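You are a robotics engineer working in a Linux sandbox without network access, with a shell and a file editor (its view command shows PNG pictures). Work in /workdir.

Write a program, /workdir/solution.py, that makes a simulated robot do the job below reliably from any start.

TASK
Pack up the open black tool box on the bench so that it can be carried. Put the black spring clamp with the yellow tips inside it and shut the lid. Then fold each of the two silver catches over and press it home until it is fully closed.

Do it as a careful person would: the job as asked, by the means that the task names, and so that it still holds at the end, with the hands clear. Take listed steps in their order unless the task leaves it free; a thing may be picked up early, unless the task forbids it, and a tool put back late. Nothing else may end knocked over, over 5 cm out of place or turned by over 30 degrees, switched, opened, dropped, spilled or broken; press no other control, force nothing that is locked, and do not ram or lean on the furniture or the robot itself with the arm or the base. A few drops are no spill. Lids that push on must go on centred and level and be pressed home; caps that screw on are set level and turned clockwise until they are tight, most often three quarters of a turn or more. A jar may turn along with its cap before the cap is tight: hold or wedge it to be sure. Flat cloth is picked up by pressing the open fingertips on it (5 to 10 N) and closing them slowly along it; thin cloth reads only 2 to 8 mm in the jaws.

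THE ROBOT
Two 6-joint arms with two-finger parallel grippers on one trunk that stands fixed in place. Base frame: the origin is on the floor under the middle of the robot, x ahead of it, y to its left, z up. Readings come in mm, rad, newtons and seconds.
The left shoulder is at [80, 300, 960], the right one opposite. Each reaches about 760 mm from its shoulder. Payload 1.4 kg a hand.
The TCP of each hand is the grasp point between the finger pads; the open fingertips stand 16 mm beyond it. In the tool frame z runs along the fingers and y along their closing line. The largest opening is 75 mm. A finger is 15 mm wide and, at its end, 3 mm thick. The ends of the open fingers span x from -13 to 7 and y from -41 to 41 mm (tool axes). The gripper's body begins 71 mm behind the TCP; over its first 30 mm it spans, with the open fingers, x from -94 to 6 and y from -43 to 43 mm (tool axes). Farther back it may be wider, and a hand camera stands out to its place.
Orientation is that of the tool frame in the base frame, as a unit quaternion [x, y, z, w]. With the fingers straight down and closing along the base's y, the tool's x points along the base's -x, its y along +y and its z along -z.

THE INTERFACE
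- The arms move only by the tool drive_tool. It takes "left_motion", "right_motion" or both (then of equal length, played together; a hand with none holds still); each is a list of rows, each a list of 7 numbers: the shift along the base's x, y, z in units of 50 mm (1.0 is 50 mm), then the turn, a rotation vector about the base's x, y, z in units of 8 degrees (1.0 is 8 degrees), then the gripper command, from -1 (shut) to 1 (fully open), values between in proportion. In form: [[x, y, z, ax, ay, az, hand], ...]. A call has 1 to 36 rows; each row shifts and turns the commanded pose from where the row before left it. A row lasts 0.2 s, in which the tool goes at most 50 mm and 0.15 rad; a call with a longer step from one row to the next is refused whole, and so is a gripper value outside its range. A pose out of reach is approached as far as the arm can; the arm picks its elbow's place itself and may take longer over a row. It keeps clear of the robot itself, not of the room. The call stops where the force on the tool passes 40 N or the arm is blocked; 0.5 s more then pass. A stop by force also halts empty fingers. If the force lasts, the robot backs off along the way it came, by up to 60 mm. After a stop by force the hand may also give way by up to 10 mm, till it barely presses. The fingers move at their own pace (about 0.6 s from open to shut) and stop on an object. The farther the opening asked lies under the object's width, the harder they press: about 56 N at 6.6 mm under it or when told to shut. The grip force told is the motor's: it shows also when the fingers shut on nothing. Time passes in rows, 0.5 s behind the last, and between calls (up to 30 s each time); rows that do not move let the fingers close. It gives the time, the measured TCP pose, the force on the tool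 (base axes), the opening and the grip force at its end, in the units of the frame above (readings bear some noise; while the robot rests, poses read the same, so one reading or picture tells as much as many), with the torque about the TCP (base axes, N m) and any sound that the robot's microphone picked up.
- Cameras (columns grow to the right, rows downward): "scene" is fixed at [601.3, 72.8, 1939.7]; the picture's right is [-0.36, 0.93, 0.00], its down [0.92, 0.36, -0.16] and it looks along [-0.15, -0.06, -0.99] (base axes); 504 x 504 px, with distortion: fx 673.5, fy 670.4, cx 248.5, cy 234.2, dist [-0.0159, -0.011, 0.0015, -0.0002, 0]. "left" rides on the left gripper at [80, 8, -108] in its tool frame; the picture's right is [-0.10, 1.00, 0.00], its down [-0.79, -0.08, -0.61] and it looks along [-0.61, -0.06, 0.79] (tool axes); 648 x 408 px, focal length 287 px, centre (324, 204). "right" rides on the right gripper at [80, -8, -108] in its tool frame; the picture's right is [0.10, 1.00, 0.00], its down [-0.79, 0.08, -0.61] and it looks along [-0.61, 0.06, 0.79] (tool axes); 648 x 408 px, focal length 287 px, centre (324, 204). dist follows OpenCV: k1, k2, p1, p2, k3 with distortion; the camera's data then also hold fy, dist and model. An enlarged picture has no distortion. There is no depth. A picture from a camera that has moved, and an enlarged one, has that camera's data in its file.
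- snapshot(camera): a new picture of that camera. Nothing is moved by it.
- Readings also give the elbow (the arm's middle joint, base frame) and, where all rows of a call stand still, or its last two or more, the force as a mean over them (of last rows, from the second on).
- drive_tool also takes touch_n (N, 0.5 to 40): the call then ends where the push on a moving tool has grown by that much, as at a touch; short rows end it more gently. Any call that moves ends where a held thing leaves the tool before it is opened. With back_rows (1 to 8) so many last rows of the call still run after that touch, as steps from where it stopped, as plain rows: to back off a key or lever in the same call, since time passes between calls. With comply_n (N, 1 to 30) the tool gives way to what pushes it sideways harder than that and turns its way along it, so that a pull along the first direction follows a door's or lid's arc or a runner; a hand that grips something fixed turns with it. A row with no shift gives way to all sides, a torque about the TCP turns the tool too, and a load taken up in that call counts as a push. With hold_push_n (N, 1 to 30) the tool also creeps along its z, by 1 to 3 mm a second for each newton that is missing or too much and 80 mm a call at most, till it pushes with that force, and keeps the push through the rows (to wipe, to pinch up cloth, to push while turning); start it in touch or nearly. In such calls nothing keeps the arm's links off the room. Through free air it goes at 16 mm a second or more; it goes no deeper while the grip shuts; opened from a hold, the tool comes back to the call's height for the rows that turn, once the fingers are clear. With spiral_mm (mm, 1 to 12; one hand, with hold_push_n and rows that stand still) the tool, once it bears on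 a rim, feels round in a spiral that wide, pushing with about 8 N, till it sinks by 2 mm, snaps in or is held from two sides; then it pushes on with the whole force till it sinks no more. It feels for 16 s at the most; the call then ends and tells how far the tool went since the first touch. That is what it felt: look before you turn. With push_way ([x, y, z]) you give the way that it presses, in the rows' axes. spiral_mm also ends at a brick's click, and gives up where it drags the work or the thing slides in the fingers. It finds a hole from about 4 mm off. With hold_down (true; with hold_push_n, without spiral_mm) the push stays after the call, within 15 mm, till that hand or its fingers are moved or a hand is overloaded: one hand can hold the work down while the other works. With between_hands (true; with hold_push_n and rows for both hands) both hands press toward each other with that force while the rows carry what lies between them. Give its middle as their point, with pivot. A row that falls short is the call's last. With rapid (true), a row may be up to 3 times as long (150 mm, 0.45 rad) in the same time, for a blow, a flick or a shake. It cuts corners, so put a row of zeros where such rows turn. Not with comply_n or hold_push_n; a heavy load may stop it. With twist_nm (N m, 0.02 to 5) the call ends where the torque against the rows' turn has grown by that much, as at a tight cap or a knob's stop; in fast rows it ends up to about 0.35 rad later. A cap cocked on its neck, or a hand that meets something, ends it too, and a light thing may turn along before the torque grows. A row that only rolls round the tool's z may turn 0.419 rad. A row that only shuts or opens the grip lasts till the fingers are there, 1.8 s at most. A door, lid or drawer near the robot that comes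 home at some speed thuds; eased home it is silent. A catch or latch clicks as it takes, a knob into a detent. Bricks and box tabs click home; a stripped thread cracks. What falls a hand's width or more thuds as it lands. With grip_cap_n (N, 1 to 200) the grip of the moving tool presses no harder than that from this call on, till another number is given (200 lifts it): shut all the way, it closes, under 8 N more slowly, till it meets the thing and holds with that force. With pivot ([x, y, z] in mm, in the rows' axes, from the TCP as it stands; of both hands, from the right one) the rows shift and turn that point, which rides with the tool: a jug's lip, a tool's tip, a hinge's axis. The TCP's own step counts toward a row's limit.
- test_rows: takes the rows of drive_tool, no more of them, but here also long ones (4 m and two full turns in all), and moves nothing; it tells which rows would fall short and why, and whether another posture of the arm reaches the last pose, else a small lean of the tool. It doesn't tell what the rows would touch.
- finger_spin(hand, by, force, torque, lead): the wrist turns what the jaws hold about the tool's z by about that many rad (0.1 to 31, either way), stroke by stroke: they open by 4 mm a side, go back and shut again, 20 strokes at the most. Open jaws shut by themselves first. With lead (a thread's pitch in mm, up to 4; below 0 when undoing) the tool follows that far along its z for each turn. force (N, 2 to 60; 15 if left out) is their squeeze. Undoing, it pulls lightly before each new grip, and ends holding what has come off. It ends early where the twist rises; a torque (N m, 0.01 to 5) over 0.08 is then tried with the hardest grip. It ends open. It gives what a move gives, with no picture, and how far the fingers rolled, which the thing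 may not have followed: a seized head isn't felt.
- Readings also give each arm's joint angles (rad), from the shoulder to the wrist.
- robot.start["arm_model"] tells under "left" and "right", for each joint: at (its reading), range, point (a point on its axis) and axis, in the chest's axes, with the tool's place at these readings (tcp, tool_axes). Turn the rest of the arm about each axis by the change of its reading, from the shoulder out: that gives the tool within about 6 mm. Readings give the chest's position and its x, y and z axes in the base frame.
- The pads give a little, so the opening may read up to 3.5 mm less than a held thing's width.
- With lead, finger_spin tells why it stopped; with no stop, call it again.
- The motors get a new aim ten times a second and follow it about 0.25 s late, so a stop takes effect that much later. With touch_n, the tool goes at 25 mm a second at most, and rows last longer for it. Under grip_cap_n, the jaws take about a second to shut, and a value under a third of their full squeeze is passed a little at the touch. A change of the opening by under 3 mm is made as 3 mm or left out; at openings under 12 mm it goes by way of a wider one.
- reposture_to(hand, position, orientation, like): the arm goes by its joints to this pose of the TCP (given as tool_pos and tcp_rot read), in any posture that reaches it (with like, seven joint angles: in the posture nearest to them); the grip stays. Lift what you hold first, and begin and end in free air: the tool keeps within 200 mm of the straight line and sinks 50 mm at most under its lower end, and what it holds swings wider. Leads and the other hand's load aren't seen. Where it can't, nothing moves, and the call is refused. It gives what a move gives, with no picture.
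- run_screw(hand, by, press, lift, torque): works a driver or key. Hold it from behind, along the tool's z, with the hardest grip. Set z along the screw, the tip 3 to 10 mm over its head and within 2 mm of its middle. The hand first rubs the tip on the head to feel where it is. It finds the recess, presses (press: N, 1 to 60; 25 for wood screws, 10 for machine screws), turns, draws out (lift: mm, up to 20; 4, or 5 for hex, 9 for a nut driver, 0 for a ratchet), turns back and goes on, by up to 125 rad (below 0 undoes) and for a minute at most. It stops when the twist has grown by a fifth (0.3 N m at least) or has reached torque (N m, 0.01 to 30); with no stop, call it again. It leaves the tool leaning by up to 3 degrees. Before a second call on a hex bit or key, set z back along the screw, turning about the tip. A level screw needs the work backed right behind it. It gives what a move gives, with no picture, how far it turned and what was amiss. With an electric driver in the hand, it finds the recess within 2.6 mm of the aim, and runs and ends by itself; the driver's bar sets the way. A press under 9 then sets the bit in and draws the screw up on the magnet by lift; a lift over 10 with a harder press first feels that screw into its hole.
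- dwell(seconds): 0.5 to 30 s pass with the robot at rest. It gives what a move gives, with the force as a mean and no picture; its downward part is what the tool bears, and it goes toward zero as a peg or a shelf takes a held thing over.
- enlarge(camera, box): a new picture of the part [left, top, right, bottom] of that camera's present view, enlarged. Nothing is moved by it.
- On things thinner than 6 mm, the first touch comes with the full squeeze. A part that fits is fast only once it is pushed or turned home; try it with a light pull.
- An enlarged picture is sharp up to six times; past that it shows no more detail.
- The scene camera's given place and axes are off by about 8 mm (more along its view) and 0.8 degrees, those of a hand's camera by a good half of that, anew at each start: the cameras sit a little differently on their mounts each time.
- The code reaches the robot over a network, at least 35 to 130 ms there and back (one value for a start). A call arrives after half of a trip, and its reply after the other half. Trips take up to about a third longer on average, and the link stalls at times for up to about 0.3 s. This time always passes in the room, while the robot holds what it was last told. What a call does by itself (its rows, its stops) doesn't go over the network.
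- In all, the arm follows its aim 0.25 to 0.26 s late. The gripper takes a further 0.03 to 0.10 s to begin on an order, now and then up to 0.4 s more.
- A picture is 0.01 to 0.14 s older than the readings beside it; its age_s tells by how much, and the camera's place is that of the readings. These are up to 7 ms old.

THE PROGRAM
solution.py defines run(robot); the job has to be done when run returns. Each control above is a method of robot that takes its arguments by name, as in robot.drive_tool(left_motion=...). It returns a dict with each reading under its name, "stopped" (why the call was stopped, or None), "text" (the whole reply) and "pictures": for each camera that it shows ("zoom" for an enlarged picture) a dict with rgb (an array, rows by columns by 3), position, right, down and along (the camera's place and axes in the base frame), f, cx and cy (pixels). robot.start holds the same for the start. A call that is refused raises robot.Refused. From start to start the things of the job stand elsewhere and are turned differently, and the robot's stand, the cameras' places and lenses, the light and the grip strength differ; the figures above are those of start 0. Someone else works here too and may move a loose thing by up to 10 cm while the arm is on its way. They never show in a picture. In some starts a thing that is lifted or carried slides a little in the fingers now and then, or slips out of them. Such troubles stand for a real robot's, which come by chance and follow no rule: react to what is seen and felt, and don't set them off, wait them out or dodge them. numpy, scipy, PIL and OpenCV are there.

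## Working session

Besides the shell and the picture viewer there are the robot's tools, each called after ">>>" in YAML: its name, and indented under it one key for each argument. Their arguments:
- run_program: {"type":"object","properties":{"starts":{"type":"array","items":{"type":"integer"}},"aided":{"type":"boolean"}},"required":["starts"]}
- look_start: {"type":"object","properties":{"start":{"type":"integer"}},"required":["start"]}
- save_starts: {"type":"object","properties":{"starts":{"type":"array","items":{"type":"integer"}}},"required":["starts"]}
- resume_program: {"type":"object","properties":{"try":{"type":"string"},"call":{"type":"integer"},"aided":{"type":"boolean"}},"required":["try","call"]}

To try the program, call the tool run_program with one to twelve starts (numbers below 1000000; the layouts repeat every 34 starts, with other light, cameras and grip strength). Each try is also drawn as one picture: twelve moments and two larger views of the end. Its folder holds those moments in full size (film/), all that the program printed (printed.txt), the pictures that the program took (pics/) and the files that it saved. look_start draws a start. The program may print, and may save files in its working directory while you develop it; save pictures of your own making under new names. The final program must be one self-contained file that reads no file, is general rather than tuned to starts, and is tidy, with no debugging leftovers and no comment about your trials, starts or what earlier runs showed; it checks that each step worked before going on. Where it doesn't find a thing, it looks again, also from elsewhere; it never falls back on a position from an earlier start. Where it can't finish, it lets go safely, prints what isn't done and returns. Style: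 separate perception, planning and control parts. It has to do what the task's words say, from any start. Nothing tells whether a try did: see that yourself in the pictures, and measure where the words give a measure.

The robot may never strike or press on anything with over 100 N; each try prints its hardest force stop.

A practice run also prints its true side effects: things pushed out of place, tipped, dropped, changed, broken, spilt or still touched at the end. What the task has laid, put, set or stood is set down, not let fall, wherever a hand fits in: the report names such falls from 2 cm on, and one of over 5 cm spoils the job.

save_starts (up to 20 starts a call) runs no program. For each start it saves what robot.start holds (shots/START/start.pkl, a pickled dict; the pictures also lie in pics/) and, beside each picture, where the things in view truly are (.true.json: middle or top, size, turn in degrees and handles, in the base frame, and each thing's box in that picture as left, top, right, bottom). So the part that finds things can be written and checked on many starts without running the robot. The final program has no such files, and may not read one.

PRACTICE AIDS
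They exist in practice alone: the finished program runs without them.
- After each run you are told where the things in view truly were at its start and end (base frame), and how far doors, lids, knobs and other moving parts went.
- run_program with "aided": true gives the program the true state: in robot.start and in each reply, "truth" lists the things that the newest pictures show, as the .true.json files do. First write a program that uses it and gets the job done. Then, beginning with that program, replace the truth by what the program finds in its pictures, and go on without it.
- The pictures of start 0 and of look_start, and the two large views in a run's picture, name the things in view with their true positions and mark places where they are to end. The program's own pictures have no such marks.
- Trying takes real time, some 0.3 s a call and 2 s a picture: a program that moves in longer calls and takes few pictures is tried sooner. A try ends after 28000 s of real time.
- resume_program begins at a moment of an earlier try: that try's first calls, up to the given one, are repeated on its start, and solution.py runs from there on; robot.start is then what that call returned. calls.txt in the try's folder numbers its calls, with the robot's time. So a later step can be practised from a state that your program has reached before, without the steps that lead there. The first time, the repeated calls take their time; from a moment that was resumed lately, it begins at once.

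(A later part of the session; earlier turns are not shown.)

>>> run_program:
  starts: [129,131,132,133,134,135,136,137,138,139,140,141]
  aided: true

```text
start 129: the program ran to its end; ended at 234 s after 121 calls; force stops 0; side effects: none; picture: runs/037_start129/film.png
truly, at the start (base frame, mm): spring clamp middle [480.0, 186.0, 872.0], turned 160.0 degrees; tool box middle [520.0, -35.0, 921.0], turned 180.0 degrees; tool box lid middle [520.0, -209.0, 1079.0], turned to 105.0 degrees (shut 0.0, open 105.0); tool box left catch middle [632.0, 105.0, 939.0], turned to 100.0 degrees (shut 0.0, open 100.0); tool box right catch middle [408.0, 105.0, 939.0], turned to 100.0 degrees (shut 0.0, open 100.0); a tuning peg middle [433.0, -365.0, 939.0], turned to -0.0 degrees (shut -180.0, open 180.0); low e tuning peg middle [433.0, -415.0, 939.0], turned to -180.0 degrees (shut -180.0, open 180.0); microfibre cloth middle [365.0, -507.0, 863.0], its own corners [[437.0, -587.0, 863.0], [444.0, -440.0, 866.0], [297.0, -430.0, 866.0], [290.0, -577.0, 864.0]], 100% lying open; b tuning peg middle [547.0, -365.0, 939.0], turned to -90.0 degrees (shut -180.0, open 180.0); top e tuning peg middle [547.0, -415.0, 939.0], turned to 0.0 degrees (shut -180.0, open 180.0); marker pen middle [680.0, 150.0, 869.0], turned 90.0 degrees; cork neck rest middle [490.0, -580.0, 893.0], turned 90.0 degrees; label printer plug middle [650.0, -180.0, 872.0], turned 90.0 degrees
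truly, at the end (base frame, mm): tool box middle [527.0, -33.0, 922.0], turned -180.0 degrees; tool box lid middle [527.0, -30.0, 1026.0], turned to -0.0 degrees (shut 0.0, open 105.0); tool box left catch middle [638.0, 80.0, 986.0], turned to 0.0 degrees (shut 0.0, open 100.0); tool box right catch middle [414.0, 79.0, 986.0], turned to 0.0 degrees (shut 0.0, open 100.0); d tuning peg middle [433.0, -315.0, 939.0], turned to 90.0 degrees (shut -180.0, open 180.0); a tuning peg middle [433.0, -365.0, 939.0], turned to -0.0 degrees (shut -180.0, open 180.0); low e tuning peg middle [433.0, -415.0, 939.0], turned to -180.0 degrees (shut -180.0, open 180.0); g tuning peg middle [547.0, -315.0, 939.0], turned to 0.0 degrees (shut -180.0, open 180.0); marker pen middle [680.0, 149.0, 869.0], turned 90.0 degrees; b tuning peg middle [547.0, -365.0, 939.0], turned to -90.0 degrees (shut -180.0, open 180.0); top e tuning peg middle [547.0, -415.0, 939.0], turned to 0.0 degrees (shut -180.0, open 180.0)
truly, parts that move: tool box lid turns from 0 (shut) to 105 (open) degrees: 105 at the start, -0 to 105 on the way, -0 at the end; tool box left catch turns from 0 (shut) to 100 (open) degrees: 100 at the start, -0 to 100 on the way, 0 at the end; tool box right catch turns from 0 (shut) to 100 (open) degrees: 100 at the start, -0 to 100 on the way, 0 at the end; a tuning peg turns from -180 (shut) to 180 (open) degrees: -0 at the start, -0 to -0 on the way, -0 at the end; low e tuning peg turns from -180 (shut) to 180 (open) degrees: -180 at the start, -180 to -180 on the way, -180 at the end; b tuning peg turns from -180 (shut) to 180 (open) degrees: -90 at the start, -90 to -90 on the way, -90 at the end; top e tuning peg turns from -180 (shut) to 180 (open) degrees: 0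 at the start, 0 to 0 on the way, 0 at the end; label printer lid turns from 0 (shut) to 95 (open) degrees: -0 at the start, -0 to -0 on the way, -0 at the end

start 131: the program ran to its end; ended at 294 s after 149 calls; force stops 0; side effects: none; picture: runs/037_start131/film.png
truly, at the start (base frame, mm): spring clamp middle [559.0, 117.0, 872.0], turned -54.0 degrees; tool box middle [520.0, -85.0, 921.0], turned 180.0 degrees; tool box lid middle [520.0, -259.0, 1079.0], turned to 105.0 degrees (shut 0.0, open 105.0); tool box left catch middle [632.0, 55.0, 939.0], turned to 100.0 degrees (shut 0.0, open 100.0); tool box right catch middle [408.0, 55.0, 939.0], turned to 100.0 degrees (shut 0.0, open 100.0); d tuning peg middle [433.0, -365.0, 939.0], turned to 90.0 degrees (shut -180.0, open 180.0); microfibre cloth middle [365.0, -557.0, 863.0], its own corners [[437.0, -637.0, 863.0], [444.0, -490.0, 866.0], [297.0, -480.0, 866.0], [290.0, -627.0, 864.0]], 100% lying open; g tuning peg middle [547.0, -365.0, 939.0], turned to 0.0 degrees (shut -180.0, open 180.0); b tuning peg middle [547.0, -415.0, 939.0], turned to -90.0 degrees (shut -180.0, open 180.0); cork neck rest middle [490.0, -630.0, 893.0], turned 90.0 degrees; marker pen middle [680.0, 100.0, 869.0], turned 90.0 degrees
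truly, at the end (base frame, mm): tool box middle [529.0, -78.0, 922.0], turned -180.0 degrees; tool box lid middle [529.0, -74.0, 1026.0], turned to -0.0 degrees (shut 0.0, open 105.0); tool box left catch middle [641.0, 35.0, 986.0], turned to 0.0 degrees (shut 0.0, open 100.0); tool box right catch middle [417.0, 34.0, 986.0], turned to 0.0 degrees (shut 0.0, open 100.0); d tuning peg middle [433.0, -365.0, 939.0], turned to 90.0 degrees (shut -180.0, open 180.0); a tuning peg middle [433.0, -415.0, 939.0], turned to -0.0 degrees (shut -180.0, open 180.0); marker pen middle [680.0, 100.0, 869.0], turned 90.0 degrees; g tuning peg middle [547.0, -365.0, 939.0], turned to 0.0 degrees (shut -180.0, open 180.0)
truly, parts that move: tool box lid turns from 0 (shut) to 105 (open) degrees: 105 at the start, -0 to 105 on the way, -0 at the end; tool box left catch turns from 0 (shut) to 100 (open) degrees: 100 at the start, 0 to 100 on the way, 0 at the end; tool box right catch turns from 0 (shut) to 100 (open) degrees: 100 at the start, 0 to 100 on the way, 0 at the end; d tuning peg turns from -180 (shut) to 180 (open) degrees: 90 at the start, 90 to 90 on the way, 90 at the end; g tuning peg turns from -180 (shut) to 180 (open) degrees: 0 at the start, 0 to 0 on the way, 0 at the end; b tuning peg turns from -180 (shut) to 180 (open) degrees: -90 at the start, -90 to -90 on the way, -90 at the end; a tuning peg turns from -180 (shut) to 180 (open) degrees: -0 at the start, -0 to -0 on the way, -0 at the end; low e tuning peg turns from -180 (shut) to 180 (open) degrees: -180 at the start, -180 to -180 on the way, -180 at the end

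start 132: the program ran to its end; ended at 236 s after 117 calls; force stops 0; side effects: none; picture: runs/037_start132/film.png
truly, at the start (base frame, mm): spring clamp middle [551.0, 242.0, 872.0], turned 135.0 degrees; tool box middle [570.0, 15.0, 921.0], turned 180.0 degrees; tool box lid middle [570.0, -159.0, 1079.0], turned to 105.0 degrees (shut 0.0, open 105.0); tool box left catch middle [682.0, 155.0, 939.0], turned to 100.0 degrees (shut 0.0, open 100.0); tool box right catch middle [458.0, 155.0, 939.0], turned to 100.0 degrees (shut 0.0, open 100.0); a tuning peg middle [483.0, -315.0, 939.0], turned to -0.0 degrees (shut -180.0, open 180.0); microfibre cloth middle [415.0, -457.0, 863.0], its own corners [[487.0, -537.0, 863.0], [494.0, -390.0, 866.0], [347.0, -380.0, 866.0], [340.0, -527.0, 864.0]], 100% lying open; low e tuning peg middle [483.0, -365.0, 939.0], turned to -180.0 degrees (shut -180.0, open 180.0); b tuning peg middle [597.0, -315.0, 939.0], turned to -90.0 degrees (shut -180.0, open 180.0); top e tuning peg middle [597.0, -365.0, 939.0], turned to 0.0 degrees (shut -180.0, open 180.0); cork neck rest middle [540.0, -530.0, 893.0], turned 90.0 degrees; marker pen middle [730.0, 200.0, 869.0], turned 90.0 degrees; label printer plug middle [700.0, -130.0, 872.0], turned 90.0 degrees
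truly, at the end (base frame, mm): tool box middle [581.0, 19.0, 921.0], turned 179.0 degrees; tool box lid middle [581.0, 23.0, 1026.0], turned to -0.0 degrees (shut 0.0, open 105.0); tool box left catch middle [694.0, 130.0, 986.0], turned to 0.0 degrees (shut 0.0, open 100.0); tool box right catch middle [470.0, 134.0, 986.0], turned to 0.0 degrees (shut 0.0, open 100.0); d tuning peg middle [483.0, -265.0, 939.0], turned to 90.0 degrees (shut -180.0, open 180.0); a tuning peg middle [483.0, -315.0, 939.0], turned to -0.0 degrees (shut -180.0, open 180.0); low e tuning peg middle [483.0, -365.0, 939.0], turned to -180.0 degrees (shut -180.0, open 180.0); marker pen middle [730.0, 200.0, 869.0], turned 90.0 degrees; g tuning peg middle [597.0, -265.0, 939.0], turned to 0.0 degrees (shut -180.0, open 180.0)
truly, parts that move: tool box lid turns from 0 (shut) to 105 (open) degrees: 105 at the start, -0 to 105 on the way, -0 at the end; tool box left catch turns from 0 (shut) to 100 (open) degrees: 100 at the start, -0 to 100 on the way, 0 at the end; tool box right catch turns from 0 (shut) to 100 (open) degrees: 100 at the start, -0 to 100 on the way, 0 at the end; a tuning peg turns from -180 (shut) to 180 (open) degrees: -0 at the start, -0 to -0 on the way, -0 at the end; low e tuning peg turns from -180 (shut) to 180 (open) degrees: -180 at the start, -180 to -180 on the way, -180 at the end; b tuning peg turns from -180 (shut) to 180 (open) degrees: -90 at the start, -90 to -90 on the way, -90 at the end; top e tuning peg turns from -180 (shut) to 180 (open) degrees: 0 at the start, 0 to 0 on the way, 0 at the end; guitar low e string slides from 0 (shut) to 3 (open) mm: -0 at the start, -0 to -0 on the way, -0 at the end

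start 133: the program ran to its end; ended at 225 s after 107 calls; force stops 0; side effects: none; picture: runs/037_start133/film.png
truly, at the start (base frame, mm): spring clamp middle [601.0, 218.0, 872.0], turned -69.0 degrees; tool box middle [620.0, 15.0, 921.0], turned 180.0 degrees; tool box lid middle [620.0, -159.0, 1079.0], turned to 105.0 degrees (shut 0.0, open 105.0); tool box left catch middle [732.0, 155.0, 939.0], turned to 100.0 degrees (shut 0.0, open 100.0); tool box right catch middle [508.0, 155.0, 939.0], turned to 100.0 degrees (shut 0.0, open 100.0); low e tuning peg middle [533.0, -365.0, 939.0], turned to -180.0 degrees (shut -180.0, open 180.0); microfibre cloth middle [465.0, -457.0, 863.0], its own corners [[537.0, -537.0, 863.0], [544.0, -390.0, 866.0], [397.0, -380.0, 866.0], [390.0, -527.0, 864.0]], 100% lying open; top e tuning peg middle [647.0, -365.0, 939.0], turned to 0.0 degrees (shut -180.0, open 180.0); cork neck rest middle [590.0, -530.0, 893.0], turned 90.0 degrees; marker pen middle [780.0, 200.0, 869.0], turned 90.0 degrees
truly, at the end (base frame, mm): tool box middle [633.0, 18.0, 922.0], turned 180.0 degrees; tool box lid middle [633.0, 21.0, 1026.0], turned to -0.0 degrees (shut 0.0, open 105.0); tool box left catch middle [745.0, 131.0, 986.0], turned to 0.0 degrees (shut 0.0, open 100.0); tool box right catch middle [521.0, 131.0, 986.0], turned to 0.0 degrees (shut 0.0, open 100.0); d tuning peg middle [533.0, -265.0, 939.0], turned to 90.0 degrees (shut -180.0, open 180.0); a tuning peg middle [533.0, -315.0, 939.0], turned to -0.0 degrees (shut -180.0, open 180.0); low e tuning peg middle [533.0, -365.0, 939.0], turned to -180.0 degrees (shut -180.0, open 180.0); g tuning peg middle [647.0, -265.0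, 939.0], turned to 0.0 degrees (shut -180.0, open 180.0); marker pen middle [780.0, 200.0, 869.0], turned 90.0 degrees; b tuning peg middle [647.0, -315.0, 939.0], turned to -90.0 degrees (shut -180.0, open 180.0)
truly, parts that move: tool box lid turns from 0 (shut) to 105 (open) degrees: 105 at the start, -0 to 105 on the way, -0 at the end; tool box left catch turns from 0 (shut) to 100 (open) degrees: 100 at the start, -0 to 100 on the way, 0 at the end; tool box right catch turns from 0 (shut) to 100 (open) degrees: 100 at the start, -0 to 100 on the way, 0 at the end; low e tuning peg turns from -180 (shut) to 180 (open) degrees: -180 at the start, -180 to -180 on the way, -180 at the end; top e tuning peg turns from -180 (shut) to 180 (open) degrees: 0 at the start, 0 to 0 on the way, 0 at the end; guitar low e string slides from 0 (shut) to 3 (open) mm: -0 at the start, -0 to -0 on the way, -0 at the end; guitar a string slides from 0 (shut) to 3 (open) mm: -0 at the start, -0 to -0 on the way, -0 at the end; guitar d string slides from 0 (shut) to 3 (open) mm: -0 at the start, -0 to -0 on the way, -0 at the end

start 134: the program ran to its end; ended at 241 s after 122 calls; force stops 0; side effects: none; picture: runs/037_start134/film.png
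truly, at the start (base frame, mm): spring clamp middle [574.0, 113.0, 872.0], turned -173.0 degrees; tool box middle [520.0, -85.0, 921.0], turned 180.0 degrees; tool box lid middle [520.0, -259.0, 1079.0], turned to 105.0 degrees (shut 0.0, open 105.0); tool box left catch middle [632.0, 55.0, 939.0], turned to 100.0 degrees (shut 0.0, open 100.0); tool box right catch middle [408.0, 55.0, 939.0], turned to 100.0 degrees (shut 0.0, open 100.0); low e tuning peg middle [433.0, -465.0, 939.0], turned to -180.0 degrees (shut -180.0, open 180.0); microfibre cloth middle [365.0, -557.0, 863.0], its own corners [[437.0, -637.0, 863.0], [444.0, -490.0, 866.0], [297.0, -480.0, 866.0], [290.0, -627.0, 864.0]], 100% lying open; top e tuning peg middle [547.0, -465.0, 939.0], turned to 0.0 degrees (shut -180.0, open 180.0); plectrum middle [329.0, -689.0, 861.0], turned -130.0 degrees; cork neck rest middle [490.0, -630.0, 893.0], turned 90.0 degrees; marker pen middle [680.0, 100.0, 869.0], turned 90.0 degrees; plectrum middle [361.0, -728.0, 861.0], turned 160.0 degrees; label printer plug middle [650.0, -230.0, 872.0], turned 90.0 degrees; plectrum middle [332.0, -770.0, 861.0], turned 90.0 degrees
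truly, at the end (base frame, mm): tool box middle [529.0, -77.0, 922.0], turned -179.0 degrees; tool box lid middle [529.0, -73.0, 1026.0], turned to -0.0 degrees (shut 0.0, open 105.0); tool box left catch middle [640.0, 38.0, 986.0], turned to 0.0 degrees (shut 0.0, open 100.0); tool box right catch middle [416.0, 34.0, 986.0], turned to 0.0 degrees (shut 0.0, open 100.0); d tuning peg middle [433.0, -365.0, 939.0], turned to 90.0 degrees (shut -180.0, open 180.0); a tuning peg middle [433.0, -415.0, 939.0], turned to -0.0 degrees (shut -180.0, open 180.0); low e tuning peg middle [433.0, -465.0, 939.0], turned to -180.0 degrees (shut -180.0, open 180.0); g tuning peg middle [547.0, -365.0, 939.0], turned to 0.0 degrees (shut -180.0, open 180.0); marker pen middle [680.0, 100.0, 869.0], turned 90.0 degrees; b tuning peg middle [547.0, -415.0, 939.0], turned to -90.0 degrees (shut -180.0, open 180.0); top e tuning peg middle [547.0, -465.0, 939.0], turned to 0.0 degrees (shut -180.0, open 180.0)
truly, parts that move: tool box lid turns from 0 (shut) to 105 (open) degrees: 105 at the start, -0 to 105 on the way, -0 at the end; tool box left catch turns from 0 (shut) to 100 (open) degrees: 100 at the start, -0 to 100 on the way, 0 at the end; tool box right catch turns from 0 (shut) to 100 (open) degrees: 100 at the start, 0 to 100 on the way, 0 at the end; low e tuning peg turns from -180 (shut) to 180 (open) degrees: -180 at the start, -180 to -180 on the way, -180 at the end; top e tuning peg turns from -180 (shut) to 180 (open) degrees: 0 at the start, 0 to 0 on the way, 0 at the end; guitar low e string slides from 0 (shut) to 3 (open) mm: -0 at the start, -0 to -0 on the way, -0 at the end; guitar a string slides from 0 (shut) to 3 (open) mm: -0 at the start, -0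 to -0 on the way, -0 at the end; guitar d string slides from 0 (shut) to 3 (open) mm: -0 at the start, -0 to -0 on the way, -0 at the end

start 135: the program ran to its end; ended at 251 s after 115 calls; force stops 0; side effects: none; picture: runs/037_start135/film.png
truly, at the start (base frame, mm): spring clamp middle [476.0, 141.0, 872.0], turned 30.0 degrees; tool box middle [520.0, -85.0, 921.0], turned 180.0 degrees; tool box lid middle [520.0, -259.0, 1079.0], turned to 105.0 degrees (shut 0.0, open 105.0); tool box left catch middle [632.0, 55.0, 939.0], turned to 100.0 degrees (shut 0.0, open 100.0); tool box right catch middle [408.0, 55.0, 939.0], turned to 100.0 degrees (shut 0.0, open 100.0); a tuning peg middle [433.0, -415.0, 939.0], turned to -0.0 degrees (shut -180.0, open 180.0); microfibre cloth middle [365.0, -557.0, 863.0], its own corners [[437.0, -637.0, 863.0], [444.0, -490.0, 866.0], [297.0, -480.0, 866.0], [290.0, -627.0, 864.0]], 100% lying open; b tuning peg middle [547.0, -415.0, 939.0], turned to -90.0 degrees (shut -180.0, open 180.0); top e tuning peg middle [547.0, -465.0, 939.0], turned to 0.0 degrees (shut -180.0, open 180.0); cork neck rest middle [490.0, -630.0, 893.0], turned 90.0 degrees; marker pen middle [680.0, 100.0, 869.0], turned 90.0 degrees; label printer plug middle [650.0, -230.0, 872.0], turned 90.0 degrees
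truly, at the end (base frame, mm): tool box middle [525.0, -82.0, 921.0], turned 180.0 degrees; tool box lid middle [525.0, -79.0, 1026.0], turned to -0.0 degrees (shut 0.0, open 105.0); tool box left catch middle [637.0, 30.0, 986.0], turned to 0.0 degrees (shut 0.0, open 100.0); tool box right catch middle [413.0, 31.0, 986.0], turned to 0.0 degrees (shut 0.0, open 100.0); d tuning peg middle [433.0, -365.0, 939.0], turned to 90.0 degrees (shut -180.0, open 180.0); a tuning peg middle [433.0, -415.0, 939.0], turned to -0.0 degrees (shut -180.0, open 180.0); low e tuning peg middle [433.0, -465.0, 939.0], turned to -180.0 degrees (shut -180.0, open 180.0); marker pen middle [680.0, 96.0, 869.0], turned 90.0 degrees; g tuning peg middle [547.0, -365.0, 939.0], turned to 0.0 degrees (shut -180.0, open 180.0); b tuning peg middle [547.0, -415.0, 939.0], turned to -90.0 degrees (shut -180.0, open 180.0)
truly, parts that move: tool box lid turns from 0 (shut) to 105 (open) degrees: 105 at the start, -0 to 105 on the way, -0 at the end; tool box left catch turns from 0 (shut) to 100 (open) degrees: 100 at the start, 0 to 100 on the way, 0 at the end; tool box right catch turns from 0 (shut) to 100 (open) degrees: 100 at the start, -0 to 100 on the way, 0 at the end; a tuning peg turns from -180 (shut) to 180 (open) degrees: -0 at the start, -0 to -0 on the way, -0 at the end; b tuning peg turns from -180 (shut) to 180 (open) degrees: -90 at the start, -90 to -90 on the way, -90 at the end; top e tuning peg turns from -180 (shut) to 180 (open) degrees: 0 at the start, 0 to 0 on the way, 0 at the end; low e tuning peg turns from -180 (shut) to 180 (open) degrees: -180 at the start, -180 to -180 on the way, -180 at the end; d tuning peg turns from -180 (shut) to 180 (open) degrees: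 90 at the start, 90 to 90 on the way, 90 at the end

start 136: the program ran to its end; ended at 233 s after 109 calls; force stops 0; side effects: none; picture: runs/037_start136/film.png
truly, at the start (base frame, mm): spring clamp middle [617.0, 238.0, 873.0], turned -115.0 degrees; tool box middle [570.0, 15.0, 921.0], turned 180.0 degrees; tool box lid middle [570.0, -159.0, 1079.0], turned to 105.0 degrees (shut 0.0, open 105.0); tool box left catch middle [682.0, 155.0, 939.0], turned to 100.0 degrees (shut 0.0, open 100.0); tool box right catch middle [458.0, 155.0, 939.0], turned to 100.0 degrees (shut 0.0, open 100.0); a tuning peg middle [483.0, -315.0, 939.0], turned to -0.0 degrees (shut -180.0, open 180.0); microfibre cloth middle [415.0, -457.0, 863.0], its own corners [[487.0, -537.0, 863.0], [494.0, -390.0, 866.0], [347.0, -380.0, 866.0], [340.0, -527.0, 864.0]], 100% lying open; low e tuning peg middle [483.0, -365.0, 939.0], turned to -180.0 degrees (shut -180.0, open 180.0); b tuning peg middle [597.0, -315.0, 939.0], turned to -90.0 degrees (shut -180.0, open 180.0); top e tuning peg middle [597.0, -365.0, 939.0], turned to 0.0 degrees (shut -180.0, open 180.0); cork neck rest middle [540.0, -530.0, 893.0], turned 90.0 degrees; marker pen middle [730.0, 200.0, 869.0], turned 90.0 degrees; label printer plug middle [700.0, -130.0, 872.0], turned 90.0 degrees
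truly, at the end (base frame, mm): tool box middle [581.0, 19.0, 922.0], turned 179.0 degrees; tool box lid middle [581.0, 22.0, 1026.0], turned to -0.0 degrees (shut 0.0, open 105.0); tool box left catch middle [695.0, 129.0, 986.0], turned to 0.0 degrees (shut 0.0, open 100.0); tool box right catch middle [471.0, 133.0, 986.0], turned to 0.0 degrees (shut 0.0, open 100.0); d tuning peg middle [483.0, -265.0, 939.0], turned to 90.0 degrees (shut -180.0, open 180.0); a tuning peg middle [483.0, -315.0, 939.0], turned to -0.0 degrees (shut -180.0, open 180.0); low e tuning peg middle [483.0, -365.0, 939.0], turned to -180.0 degrees (shut -180.0, open 180.0); g tuning peg middle [597.0, -265.0, 939.0], turned to 0.0 degrees (shut -180.0, open 180.0); b tuning peg middle [597.0, -315.0, 939.0], turned to -90.0 degrees (shut -180.0, open 180.0); marker pen middle [730.0, 200.0, 869.0], turned 90.0 degrees; top e tuning peg middle [597.0, -365.0, 939.0], turned to 0.0 degrees (shut -180.0, open 180.0); microfibre cloth middle [415.0, -457.0, 863.0], its own corners [[487.0, -537.0, 863.0], [494.0, -390.0, 866.0], [347.0, -380.0, 866.0], [340.0, -527.0, 864.0]], 100% lying open
truly, parts that move: tool box lid turns from 0 (shut) to 105 (open) degrees: 105 at the start, -0 to 105 on the way, -0 at the end; tool box left catch turns from 0 (shut) to 100 (open) degrees: 100 at the start, -0 to 100 on the way, 0 at the end; tool box right catch turns from 0 (shut) to 100 (open) degrees: 100 at the start, -0 to 100 on the way, 0 at the end; a tuning peg turns from -180 (shut) to 180 (open) degrees: -0 at the start, -0 to -0 on the way, -0 at the end; low e tuning peg turns from -180 (shut) to 180 (open) degrees: -180 at the start, -180 to -180 on the way, -180 at the end; b tuning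 peg turns from -180 (shut) to 180 (open) degrees: -90 at the start, -90 to -90 on the way, -90 at the end; top e tuning peg turns from -180 (shut) to 180 (open) degrees: 0 at the start, 0 to 0 on the way, 0 at the end; guitar low e string slides from 0 (shut) to 3 (open) mm: -0 at the start, -0 to -0 on the way, -0 at the end

start 137: the program ran to its end; ended at 225 s after 114 calls; force stops 0; side effects: none; picture: runs/037_start137/film.png
truly, at the start (base frame, mm): spring clamp middle [520.0, 127.0, 872.0], turned 126.0 degrees; tool box middle [520.0, -85.0, 921.0], turned 180.0 degrees; tool box lid middle [520.0, -259.0, 1079.0], turned to 105.0 degrees (shut 0.0, open 105.0); tool box left catch middle [632.0, 55.0, 939.0], turned to 100.0 degrees (shut 0.0, open 100.0); tool box right catch middle [408.0, 55.0, 939.0], turned to 100.0 degrees (shut 0.0, open 100.0); a tuning peg middle [433.0, -415.0, 939.0], turned to -0.0 degrees (shut -180.0, open 180.0); low e tuning peg middle [433.0, -465.0, 939.0], turned to -180.0 degrees (shut -180.0, open 180.0); microfibre cloth middle [365.0, -557.0, 863.0], its own corners [[437.0, -637.0, 863.0], [444.0, -490.0, 866.0], [297.0, -480.0, 866.0], [290.0, -627.0, 864.0]], 100% lying open; b tuning peg middle [547.0, -415.0, 939.0], turned to -90.0 degrees (shut -180.0, open 180.0); top e tuning peg middle [547.0, -465.0, 939.0], turned to 0.0 degrees (shut -180.0, open 180.0); cork neck rest middle [490.0, -630.0, 893.0], turned 90.0 degrees; marker pen middle [680.0, 100.0, 869.0], turned 90.0 degrees; label printer plug middle [650.0, -230.0, 872.0], turned 90.0 degrees
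truly, at the end (base frame, mm): tool box middle [526.0, -82.0, 921.0], turned -180.0 degrees; tool box lid middle [526.0, -78.0, 1026.0], turned to -0.0 degrees (shut 0.0, open 105.0); tool box left catch middle [638.0, 31.0, 986.0], turned to 0.0 degrees (shut 0.0, open 100.0); tool box right catch middle [414.0, 31.0, 986.0], turned to 0.0 degrees (shut 0.0, open 100.0); d tuning peg middle [433.0, -365.0, 939.0], turned to 90.0 degrees (shut -180.0, open 180.0); a tuning peg middle [433.0, -415.0, 939.0], turned to -0.0 degrees (shut -180.0, open 180.0); g tuning peg middle [547.0, -365.0, 939.0], turned to 0.0 degrees (shut -180.0, open 180.0); marker pen middle [680.0, 100.0, 869.0], turned 90.0 degrees; b tuning peg middle [547.0, -415.0, 939.0], turned to -90.0 degrees (shut -180.0, open 180.0); top e tuning peg middle [547.0, -465.0, 939.0], turned to 0.0 degrees (shut -180.0, open 180.0)
truly, parts that move: tool box lid turns from 0 (shut) to 105 (open) degrees: 105 at the start, -0 to 105 on the way, -0 at the end; tool box left catch turns from 0 (shut) to 100 (open) degrees: 100 at the start, -0 to 100 on the way, 0 at the end; tool box right catch turns from 0 (shut) to 100 (open) degrees: 100 at the start, -0 to 100 on the way, 0 at the end; a tuning peg turns from -180 (shut) to 180 (open) degrees: -0 at the start, -0 to -0 on the way, -0 at the end; low e tuning peg turns from -180 (shut) to 180 (open) degrees: -180 at the start, -180 to -180 on the way, -180 at the end; b tuning peg turns from -180 (shut) to 180 (open) degrees: -90 at the start, -90 to -90 on the way, -90 at the end; top e tuning peg turns from -180 (shut) to 180 (open) degrees: 0 at the start, 0 to 0 on the way, 0 at the end; label printer lid turns from 0 (shut) to 95 (open) degrees: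 -0 at the start, -0 to -0 on the way, -0 at the end

start 138: the program ran to its end; ended at 249 s after 123 calls; force stops 0; side effects: none; picture: runs/037_start138/film.png
truly, at the start (base frame, mm): spring clamp middle [620.0, 212.0, 872.0], turned 98.0 degrees; tool box middle [570.0, 15.0, 921.0], turned 180.0 degrees; tool box lid middle [570.0, -159.0, 1079.0], turned to 105.0 degrees (shut 0.0, open 105.0); tool box left catch middle [682.0, 155.0, 939.0], turned to 100.0 degrees (shut 0.0, open 100.0); tool box right catch middle [458.0, 155.0, 939.0], turned to 100.0 degrees (shut 0.0, open 100.0); a tuning peg middle [483.0, -315.0, 939.0], turned to -0.0 degrees (shut -180.0, open 180.0); d tuning peg middle [483.0, -265.0, 939.0], turned to 90.0 degrees (shut -180.0, open 180.0); microfibre cloth middle [415.0, -457.0, 863.0], its own corners [[487.0, -537.0, 863.0], [494.0, -390.0, 866.0], [347.0, -380.0, 866.0], [340.0, -527.0, 864.0]], 100% lying open; low e tuning peg middle [483.0, -365.0, 939.0], turned to -180.0 degrees (shut -180.0, open 180.0); b tuning peg middle [597.0, -315.0, 939.0], turned to -90.0 degrees (shut -180.0, open 180.0); g tuning peg middle [597.0, -265.0, 939.0], turned to 0.0 degrees (shut -180.0, open 180.0); top e tuning peg middle [597.0, -365.0, 939.0], turned to 0.0 degrees (shut -180.0, open 180.0); cork neck rest middle [540.0, -530.0, 893.0], turned 90.0 degrees; marker pen middle [730.0, 200.0, 869.0], turned 90.0 degrees
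truly, at the end (base frame, mm): tool box middle [584.0, 16.0, 922.0], turned -180.0 degrees; tool box lid middle [584.0, 19.0, 1026.0], turned to -0.0 degrees (shut 0.0, open 105.0); tool box left catch middle [695.0, 129.0, 986.0], turned to 0.0 degrees (shut 0.0, open 100.0); tool box right catch middle [471.0, 128.0, 986.0], turned to 0.0 degrees (shut 0.0, open 100.0); d tuning peg middle [483.0, -265.0, 939.0], turned to 90.0 degrees (shut -180.0, open 180.0); a tuning peg middle [483.0, -315.0, 939.0], turned to -0.0 degrees (shut -180.0, open 180.0); low e tuning peg middle [483.0, -365.0, 939.0], turned to -180.0 degrees (shut -180.0, open 180.0); marker pen middle [730.0, 200.0, 869.0], turned 90.0 degrees; g tuning peg middle [597.0, -265.0, 939.0], turned to 0.0 degrees (shut -180.0, open 180.0); b tuning peg middle [597.0, -315.0, 939.0], turned to -90.0 degrees (shut -180.0, open 180.0)
truly, parts that move: tool box lid turns from 0 (shut) to 105 (open) degrees: 105 at the start, -0 to 105 on the way, -0 at the end; tool box left catch turns from 0 (shut) to 100 (open) degrees: 100 at the start, -0 to 100 on the way, 0 at the end; tool box right catch turns from 0 (shut) to 100 (open) degrees: 100 at the start, -0 to 100 on the way, 0 at the end; a tuning peg turns from -180 (shut) to 180 (open) degrees: -0 at the start, -0 to -0 on the way, -0 at the end; d tuning peg turns from -180 (shut) to 180 (open) degrees: 90 at the start, 90 to 90 on the way, 90 at the end; low e tuning peg turns from -180 (shut) to 180 (open) degrees: -180 at the start, -180 to -180 on the way, -180 at the end; b tuning peg turns from -180 (shut) to 180 (open) degrees: -90 at the start, -90 to -90 on the way, -90 at the end; g tuning peg turns from -180 (shut) to 180 (open)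 degrees: 0 at the start, 0 to 0 on the way, 0 at the end

start 139: the program ran to its end; ended at 238 s after 115 calls; force stops 0; side effects: none; picture: runs/037_start139/film.png
truly, at the start (base frame, mm): spring clamp middle [568.0, 251.0, 872.0], turned -12.0 degrees; tool box middle [570.0, 15.0, 921.0], turned 180.0 degrees; tool box lid middle [570.0, -159.0, 1079.0], turned to 105.0 degrees (shut 0.0, open 105.0); tool box left catch middle [682.0, 155.0, 939.0], turned to 100.0 degrees (shut 0.0, open 100.0); tool box right catch middle [458.0, 155.0, 939.0], turned to 100.0 degrees (shut 0.0, open 100.0); microfibre cloth middle [415.0, -457.0, 863.0], its own corners [[487.0, -537.0, 863.0], [494.0, -390.0, 866.0], [347.0, -380.0, 866.0], [340.0, -527.0, 864.0]], 100% lying open; low e tuning peg middle [483.0, -365.0, 939.0], turned to -180.0 degrees (shut -180.0, open 180.0); plectrum middle [379.0, -589.0, 861.0], turned -130.0 degrees; top e tuning peg middle [597.0, -365.0, 939.0], turned to 0.0 degrees (shut -180.0, open 180.0); cork neck rest middle [540.0, -530.0, 893.0], turned 90.0 degrees; plectrum middle [411.0, -628.0, 861.0], turned 160.0 degrees; marker pen middle [730.0, 200.0, 869.0], turned 90.0 degrees; plectrum middle [382.0, -670.0, 861.0], turned 90.0 degrees; label printer plug middle [700.0, -130.0, 872.0], turned 90.0 degrees
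truly, at the end (base frame, mm): tool box middle [585.0, 16.0, 922.0], turned 180.0 degrees; tool box lid middle [585.0, 19.0, 1026.0], turned to -0.0 degrees (shut 0.0, open 105.0); tool box left catch middle [698.0, 128.0, 986.0], turned to 0.0 degrees (shut 0.0, open 100.0); tool box right catch middle [474.0, 129.0, 986.0], turned to 0.0 degrees (shut 0.0, open 100.0); d tuning peg middle [483.0, -265.0, 939.0], turned to 90.0 degrees (shut -180.0, open 180.0); a tuning peg middle [483.0, -315.0, 939.0], turned to -0.0 degrees (shut -180.0, open 180.0); low e tuning peg middle [483.0, -365.0, 939.0], turned to -180.0 degrees (shut -180.0, open 180.0); marker pen middle [730.0, 200.0, 869.0], turned 90.0 degrees; g tuning peg middle [597.0, -265.0, 939.0], turned to 0.0 degrees (shut -180.0, open 180.0); b tuning peg middle [597.0, -315.0, 939.0], turned to -90.0 degrees (shut -180.0, open 180.0)
truly, parts that move: tool box lid turns from 0 (shut) to 105 (open) degrees: 105 at the start, -0 to 105 on the way, -0 at the end; tool box left catch turns from 0 (shut) to 100 (open) degrees: 100 at the start, -0 to 100 on the way, 0 at the end; tool box right catch turns from 0 (shut) to 100 (open) degrees: 100 at the start, -0 to 100 on the way, 0 at the end; low e tuning peg turns from -180 (shut) to 180 (open) degrees: -180 at the start, -180 to -180 on the way, -180 at the end; top e tuning peg turns from -180 (shut) to 180 (open) degrees: 0 at the start, 0 to 0 on the way, 0 at the end; guitar low e string slides from 0 (shut) to 3 (open) mm: -0 at the start, -0 to -0 on the way, -0 at the end; guitar a string slides from 0 (shut) to 3 (open) mm: -0 at the start, -0 to -0 on the way, -0 at the end; guitar d string slides from 0 (shut) to 3 (open) mm: -0 at the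 start, -0 to -0 on the way, -0 at the end

start 140: the program ran to its end; ended at 235 s after 113 calls; force stops 0; side effects: none; picture: runs/037_start140/film.png
truly, at the start (base frame, mm): spring clamp middle [571.0, 209.0, 872.0], turned -6.0 degrees; tool box middle [620.0, 15.0, 921.0], turned 180.0 degrees; tool box lid middle [620.0, -159.0, 1079.0], turned to 105.0 degrees (shut 0.0, open 105.0); tool box left catch middle [732.0, 155.0, 939.0], turned to 100.0 degrees (shut 0.0, open 100.0); tool box right catch middle [508.0, 155.0, 939.0], turned to 100.0 degrees (shut 0.0, open 100.0); d tuning peg middle [533.0, -265.0, 939.0], turned to 90.0 degrees (shut -180.0, open 180.0); low e tuning peg middle [533.0, -365.0, 939.0], turned to -180.0 degrees (shut -180.0, open 180.0); microfibre cloth middle [465.0, -457.0, 863.0], its own corners [[537.0, -537.0, 863.0], [544.0, -390.0, 866.0], [397.0, -380.0, 866.0], [390.0, -527.0, 864.0]], 100% lying open; b tuning peg middle [647.0, -315.0, 939.0], turned to -90.0 degrees (shut -180.0, open 180.0); g tuning peg middle [647.0, -265.0, 939.0], turned to 0.0 degrees (shut -180.0, open 180.0); top e tuning peg middle [647.0, -365.0, 939.0], turned to 0.0 degrees (shut -180.0, open 180.0); cork neck rest middle [590.0, -530.0, 893.0], turned 90.0 degrees; marker pen middle [780.0, 200.0, 869.0], turned 90.0 degrees
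truly, at the end (base frame, mm): tool box middle [629.0, 17.0, 921.0], turned 178.0 degrees; tool box lid middle [629.0, 21.0, 1026.0], turned to -0.0 degrees (shut 0.0, open 105.0); tool box left catch middle [745.0, 125.0, 986.0], turned to 0.0 degrees (shut 0.0, open 100.0); tool box right catch middle [521.0, 134.0, 986.0], turned to 0.0 degrees (shut 0.0, open 100.0); d tuning peg middle [533.0, -265.0, 939.0], turned to 90.0 degrees (shut -180.0, open 180.0); a tuning peg middle [533.0, -315.0, 939.0], turned to -0.0 degrees (shut -180.0, open 180.0); low e tuning peg middle [533.0, -365.0, 939.0], turned to -180.0 degrees (shut -180.0, open 180.0); marker pen middle [780.0, 200.0, 869.0], turned 90.0 degrees; g tuning peg middle [647.0, -265.0, 939.0], turned to 0.0 degrees (shut -180.0, open 180.0); b tuning peg middle [647.0, -315.0, 939.0], turned to -90.0 degrees (shut -180.0, open 180.0)
truly, parts that move: tool box lid turns from 0 (shut) to 105 (open) degrees: 105 at the start, -0 to 105 on the way, -0 at the end; tool box left catch turns from 0 (shut) to 100 (open) degrees: 100 at the start, -0 to 100 on the way, 0 at the end; tool box right catch turns from 0 (shut) to 100 (open) degrees: 100 at the start, -0 to 100 on the way, 0 at the end; d tuning peg turns from -180 (shut) to 180 (open) degrees: 90 at the start, 90 to 90 on the way, 90 at the end; low e tuning peg turns from -180 (shut) to 180 (open) degrees: -180 at the start, -180 to -180 on the way, -180 at the end; b tuning peg turns from -180 (shut) to 180 (open) degrees: -90 at the start, -90 to -90 on the way, -90 at the end; g tuning peg turns from -180 (shut) to 180 (open) degrees: 0 at the start, 0 to 0 on the way, 0 at the end; top e tuning peg turns from -180 (shut) to 180 (open) degrees: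 0 at the start, 0 to 0 on the way, 0 at the end

start 141: the program ran to its end; ended at 272 s after 131 calls; force stops 0; side effects: none; picture: runs/037_start141/film.png
truly, at the start (base frame, mm): spring clamp middle [552.0, 118.0, 872.0], turned 143.0 degrees; tool box middle [520.0, -85.0, 921.0], turned 180.0 degrees; tool box lid middle [520.0, -259.0, 1079.0], turned to 105.0 degrees (shut 0.0, open 105.0); tool box left catch middle [632.0, 55.0, 939.0], turned to 100.0 degrees (shut 0.0, open 100.0); tool box right catch middle [408.0, 55.0, 939.0], turned to 100.0 degrees (shut 0.0, open 100.0); a tuning peg middle [433.0, -415.0, 939.0], turned to -0.0 degrees (shut -180.0, open 180.0); low e tuning peg middle [433.0, -465.0, 939.0], turned to -180.0 degrees (shut -180.0, open 180.0); microfibre cloth middle [365.0, -557.0, 863.0], its own corners [[437.0, -637.0, 863.0], [444.0, -490.0, 866.0], [297.0, -480.0, 866.0], [290.0, -627.0, 864.0]], 100% lying open; b tuning peg middle [547.0, -415.0, 939.0], turned to -90.0 degrees (shut -180.0, open 180.0); top e tuning peg middle [547.0, -465.0, 939.0], turned to 0.0 degrees (shut -180.0, open 180.0); cork neck rest middle [490.0, -630.0, 893.0], turned 90.0 degrees; marker pen middle [680.0, 100.0, 869.0], turned 90.0 degrees; label printer plug middle [650.0, -230.0, 872.0], turned 90.0 degrees
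truly, at the end (base frame, mm): tool box middle [527.0, -82.0, 922.0], turned -180.0 degrees; tool box lid middle [527.0, -78.0, 1026.0], turned to -0.0 degrees (shut 0.0, open 105.0); tool box left catch middle [639.0, 31.0, 986.0], turned to 0.0 degrees (shut 0.0, open 100.0); tool box right catch middle [415.0, 31.0, 986.0], turned to 0.0 degrees (shut 0.0, open 100.0); d tuning peg middle [433.0, -365.0, 939.0], turned to 90.0 degrees (shut -180.0, open 180.0); a tuning peg middle [433.0, -415.0, 939.0], turned to -0.0 degrees (shut -180.0, open 180.0); marker pen middle [680.0, 100.0, 869.0], turned 90.0 degrees; low e tuning peg middle [433.0, -465.0, 939.0], turned to -180.0 degrees (shut -180.0, open 180.0); g tuning peg middle [547.0, -365.0, 939.0], turned to 0.0 degrees (shut -180.0, open 180.0)
truly, parts that move: tool box lid turns from 0 (shut) to 105 (open) degrees: 105 at the start, -0 to 105 on the way, -0 at the end; tool box left catch turns from 0 (shut) to 100 (open) degrees: 100 at the start, -0 to 100 on the way, 0 at the end; tool box right catch turns from 0 (shut) to 100 (open) degrees: 100 at the start, 0 to 100 on the way, 0 at the end; a tuning peg turns from -180 (shut) to 180 (open) degrees: -0 at the start, -0 to -0 on the way, -0 at the end; low e tuning peg turns from -180 (shut) to 180 (open) degrees: -180 at the start, -180 to -180 on the way, -180 at the end; b tuning peg turns from -180 (shut) to 180 (open) degrees: -90 at the start, -90 to -90 on the way, -90 at the end; top e tuning peg turns from -180 (shut) to 180 (open) degrees: 0 at the start, 0 to 0 on the way, 0 at the end; d tuning peg turns from -180 (shut) to 180 (open) degrees: 90 at the start, 90 to 90 on the way, 90 at the end
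```

```bash
cd /workdir && cd dev && export OMP_NUM_THREADS=1 && python3 sm.py 037 2>&1 | cut -c1-200 | head -120; cd ..; for d in runs/037_*; do echo $d $(wc -c < $d/printed.txt); done
```

```text
start129 T g[23 0] L lid p5 K c0 K c1 box+5+1 K end | fb.87 wb.80 fc.81 sc.81 hp.81 
start131 T g[-32 26] L lid p5 K box+0+4 c0 K c1 b c1 box+3+1 K end | fb.79 wb.75 fc.87 sc.76 hp.65 
start132 T g[23 -0] L lid p5 K c0 K c1 box+5+3 K end | fb.77 wb.75 fc.84 sc.77 hp.86 
start133 T g[-56 -35] L lid p5 K c0 K c1 box+4+1 Kb end | fb.79 wb.80 fc.86 sc.81 hp.50 
start134 T g[-41 -33] no:sight_clamp L lid p5 K box+0+7 c0 K c1 box+4+1 K end | fb.71 wb.71 fc.84 sc.68 hp.50 
start135 T g[13 0] L lid p5 K c0 K c1 box+5+2 K end | fb.80 wb.74 fc.79 sc.72 hp.72 
start136 T g[-25 -27] L lid p5 K c0 K c1 box+4+2 Kb end | fb.81 wb.72 fc.85 sc.75 hp.82 
start137 T g[23 0] L lid p5 K c0 K c1 box+3+1 K end | fb.85 wb.71 fc.83 sc.79 hp.87 
start138 T g[32 21] L slide[-2, 5, -2, -8, -1, -3] lid p5 K c0 K c1 box+6+1 Kb end | fb.80 wb.77 fc.71 sc.78 hp.86 
start139 T g[8 -0] L lid p5 K c0 K c1 box+6+0 Kb end | fb.75 wb.69 fc.85 sc.69 hp.65 
start140 T g[-72 41] L no:held_pose no:held_pose lid p5 K c0 K c1 box+5-1 Kb end | fb.83 wb.80 fc.78 sc.74 hp.40 
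start141 T g[24 -0]  18 ['stopped in row 13 (left hand): the held thing left the tool; the commanded !a move was cut short (stopped in row 13 (left hand): BACK T g[-19 23] L slide[0, -1, 2, 1, -8, -1]
runs/037_start129 0
runs/037_start131 0
runs/037_start132 0
runs/037_start133 0
runs/037_start134 0
runs/037_start135 0
runs/037_start136 0
runs/037_start137 0
runs/037_start138 0
runs/037_start139 0
runs/037_start140 0
runs/037_start141 0
```

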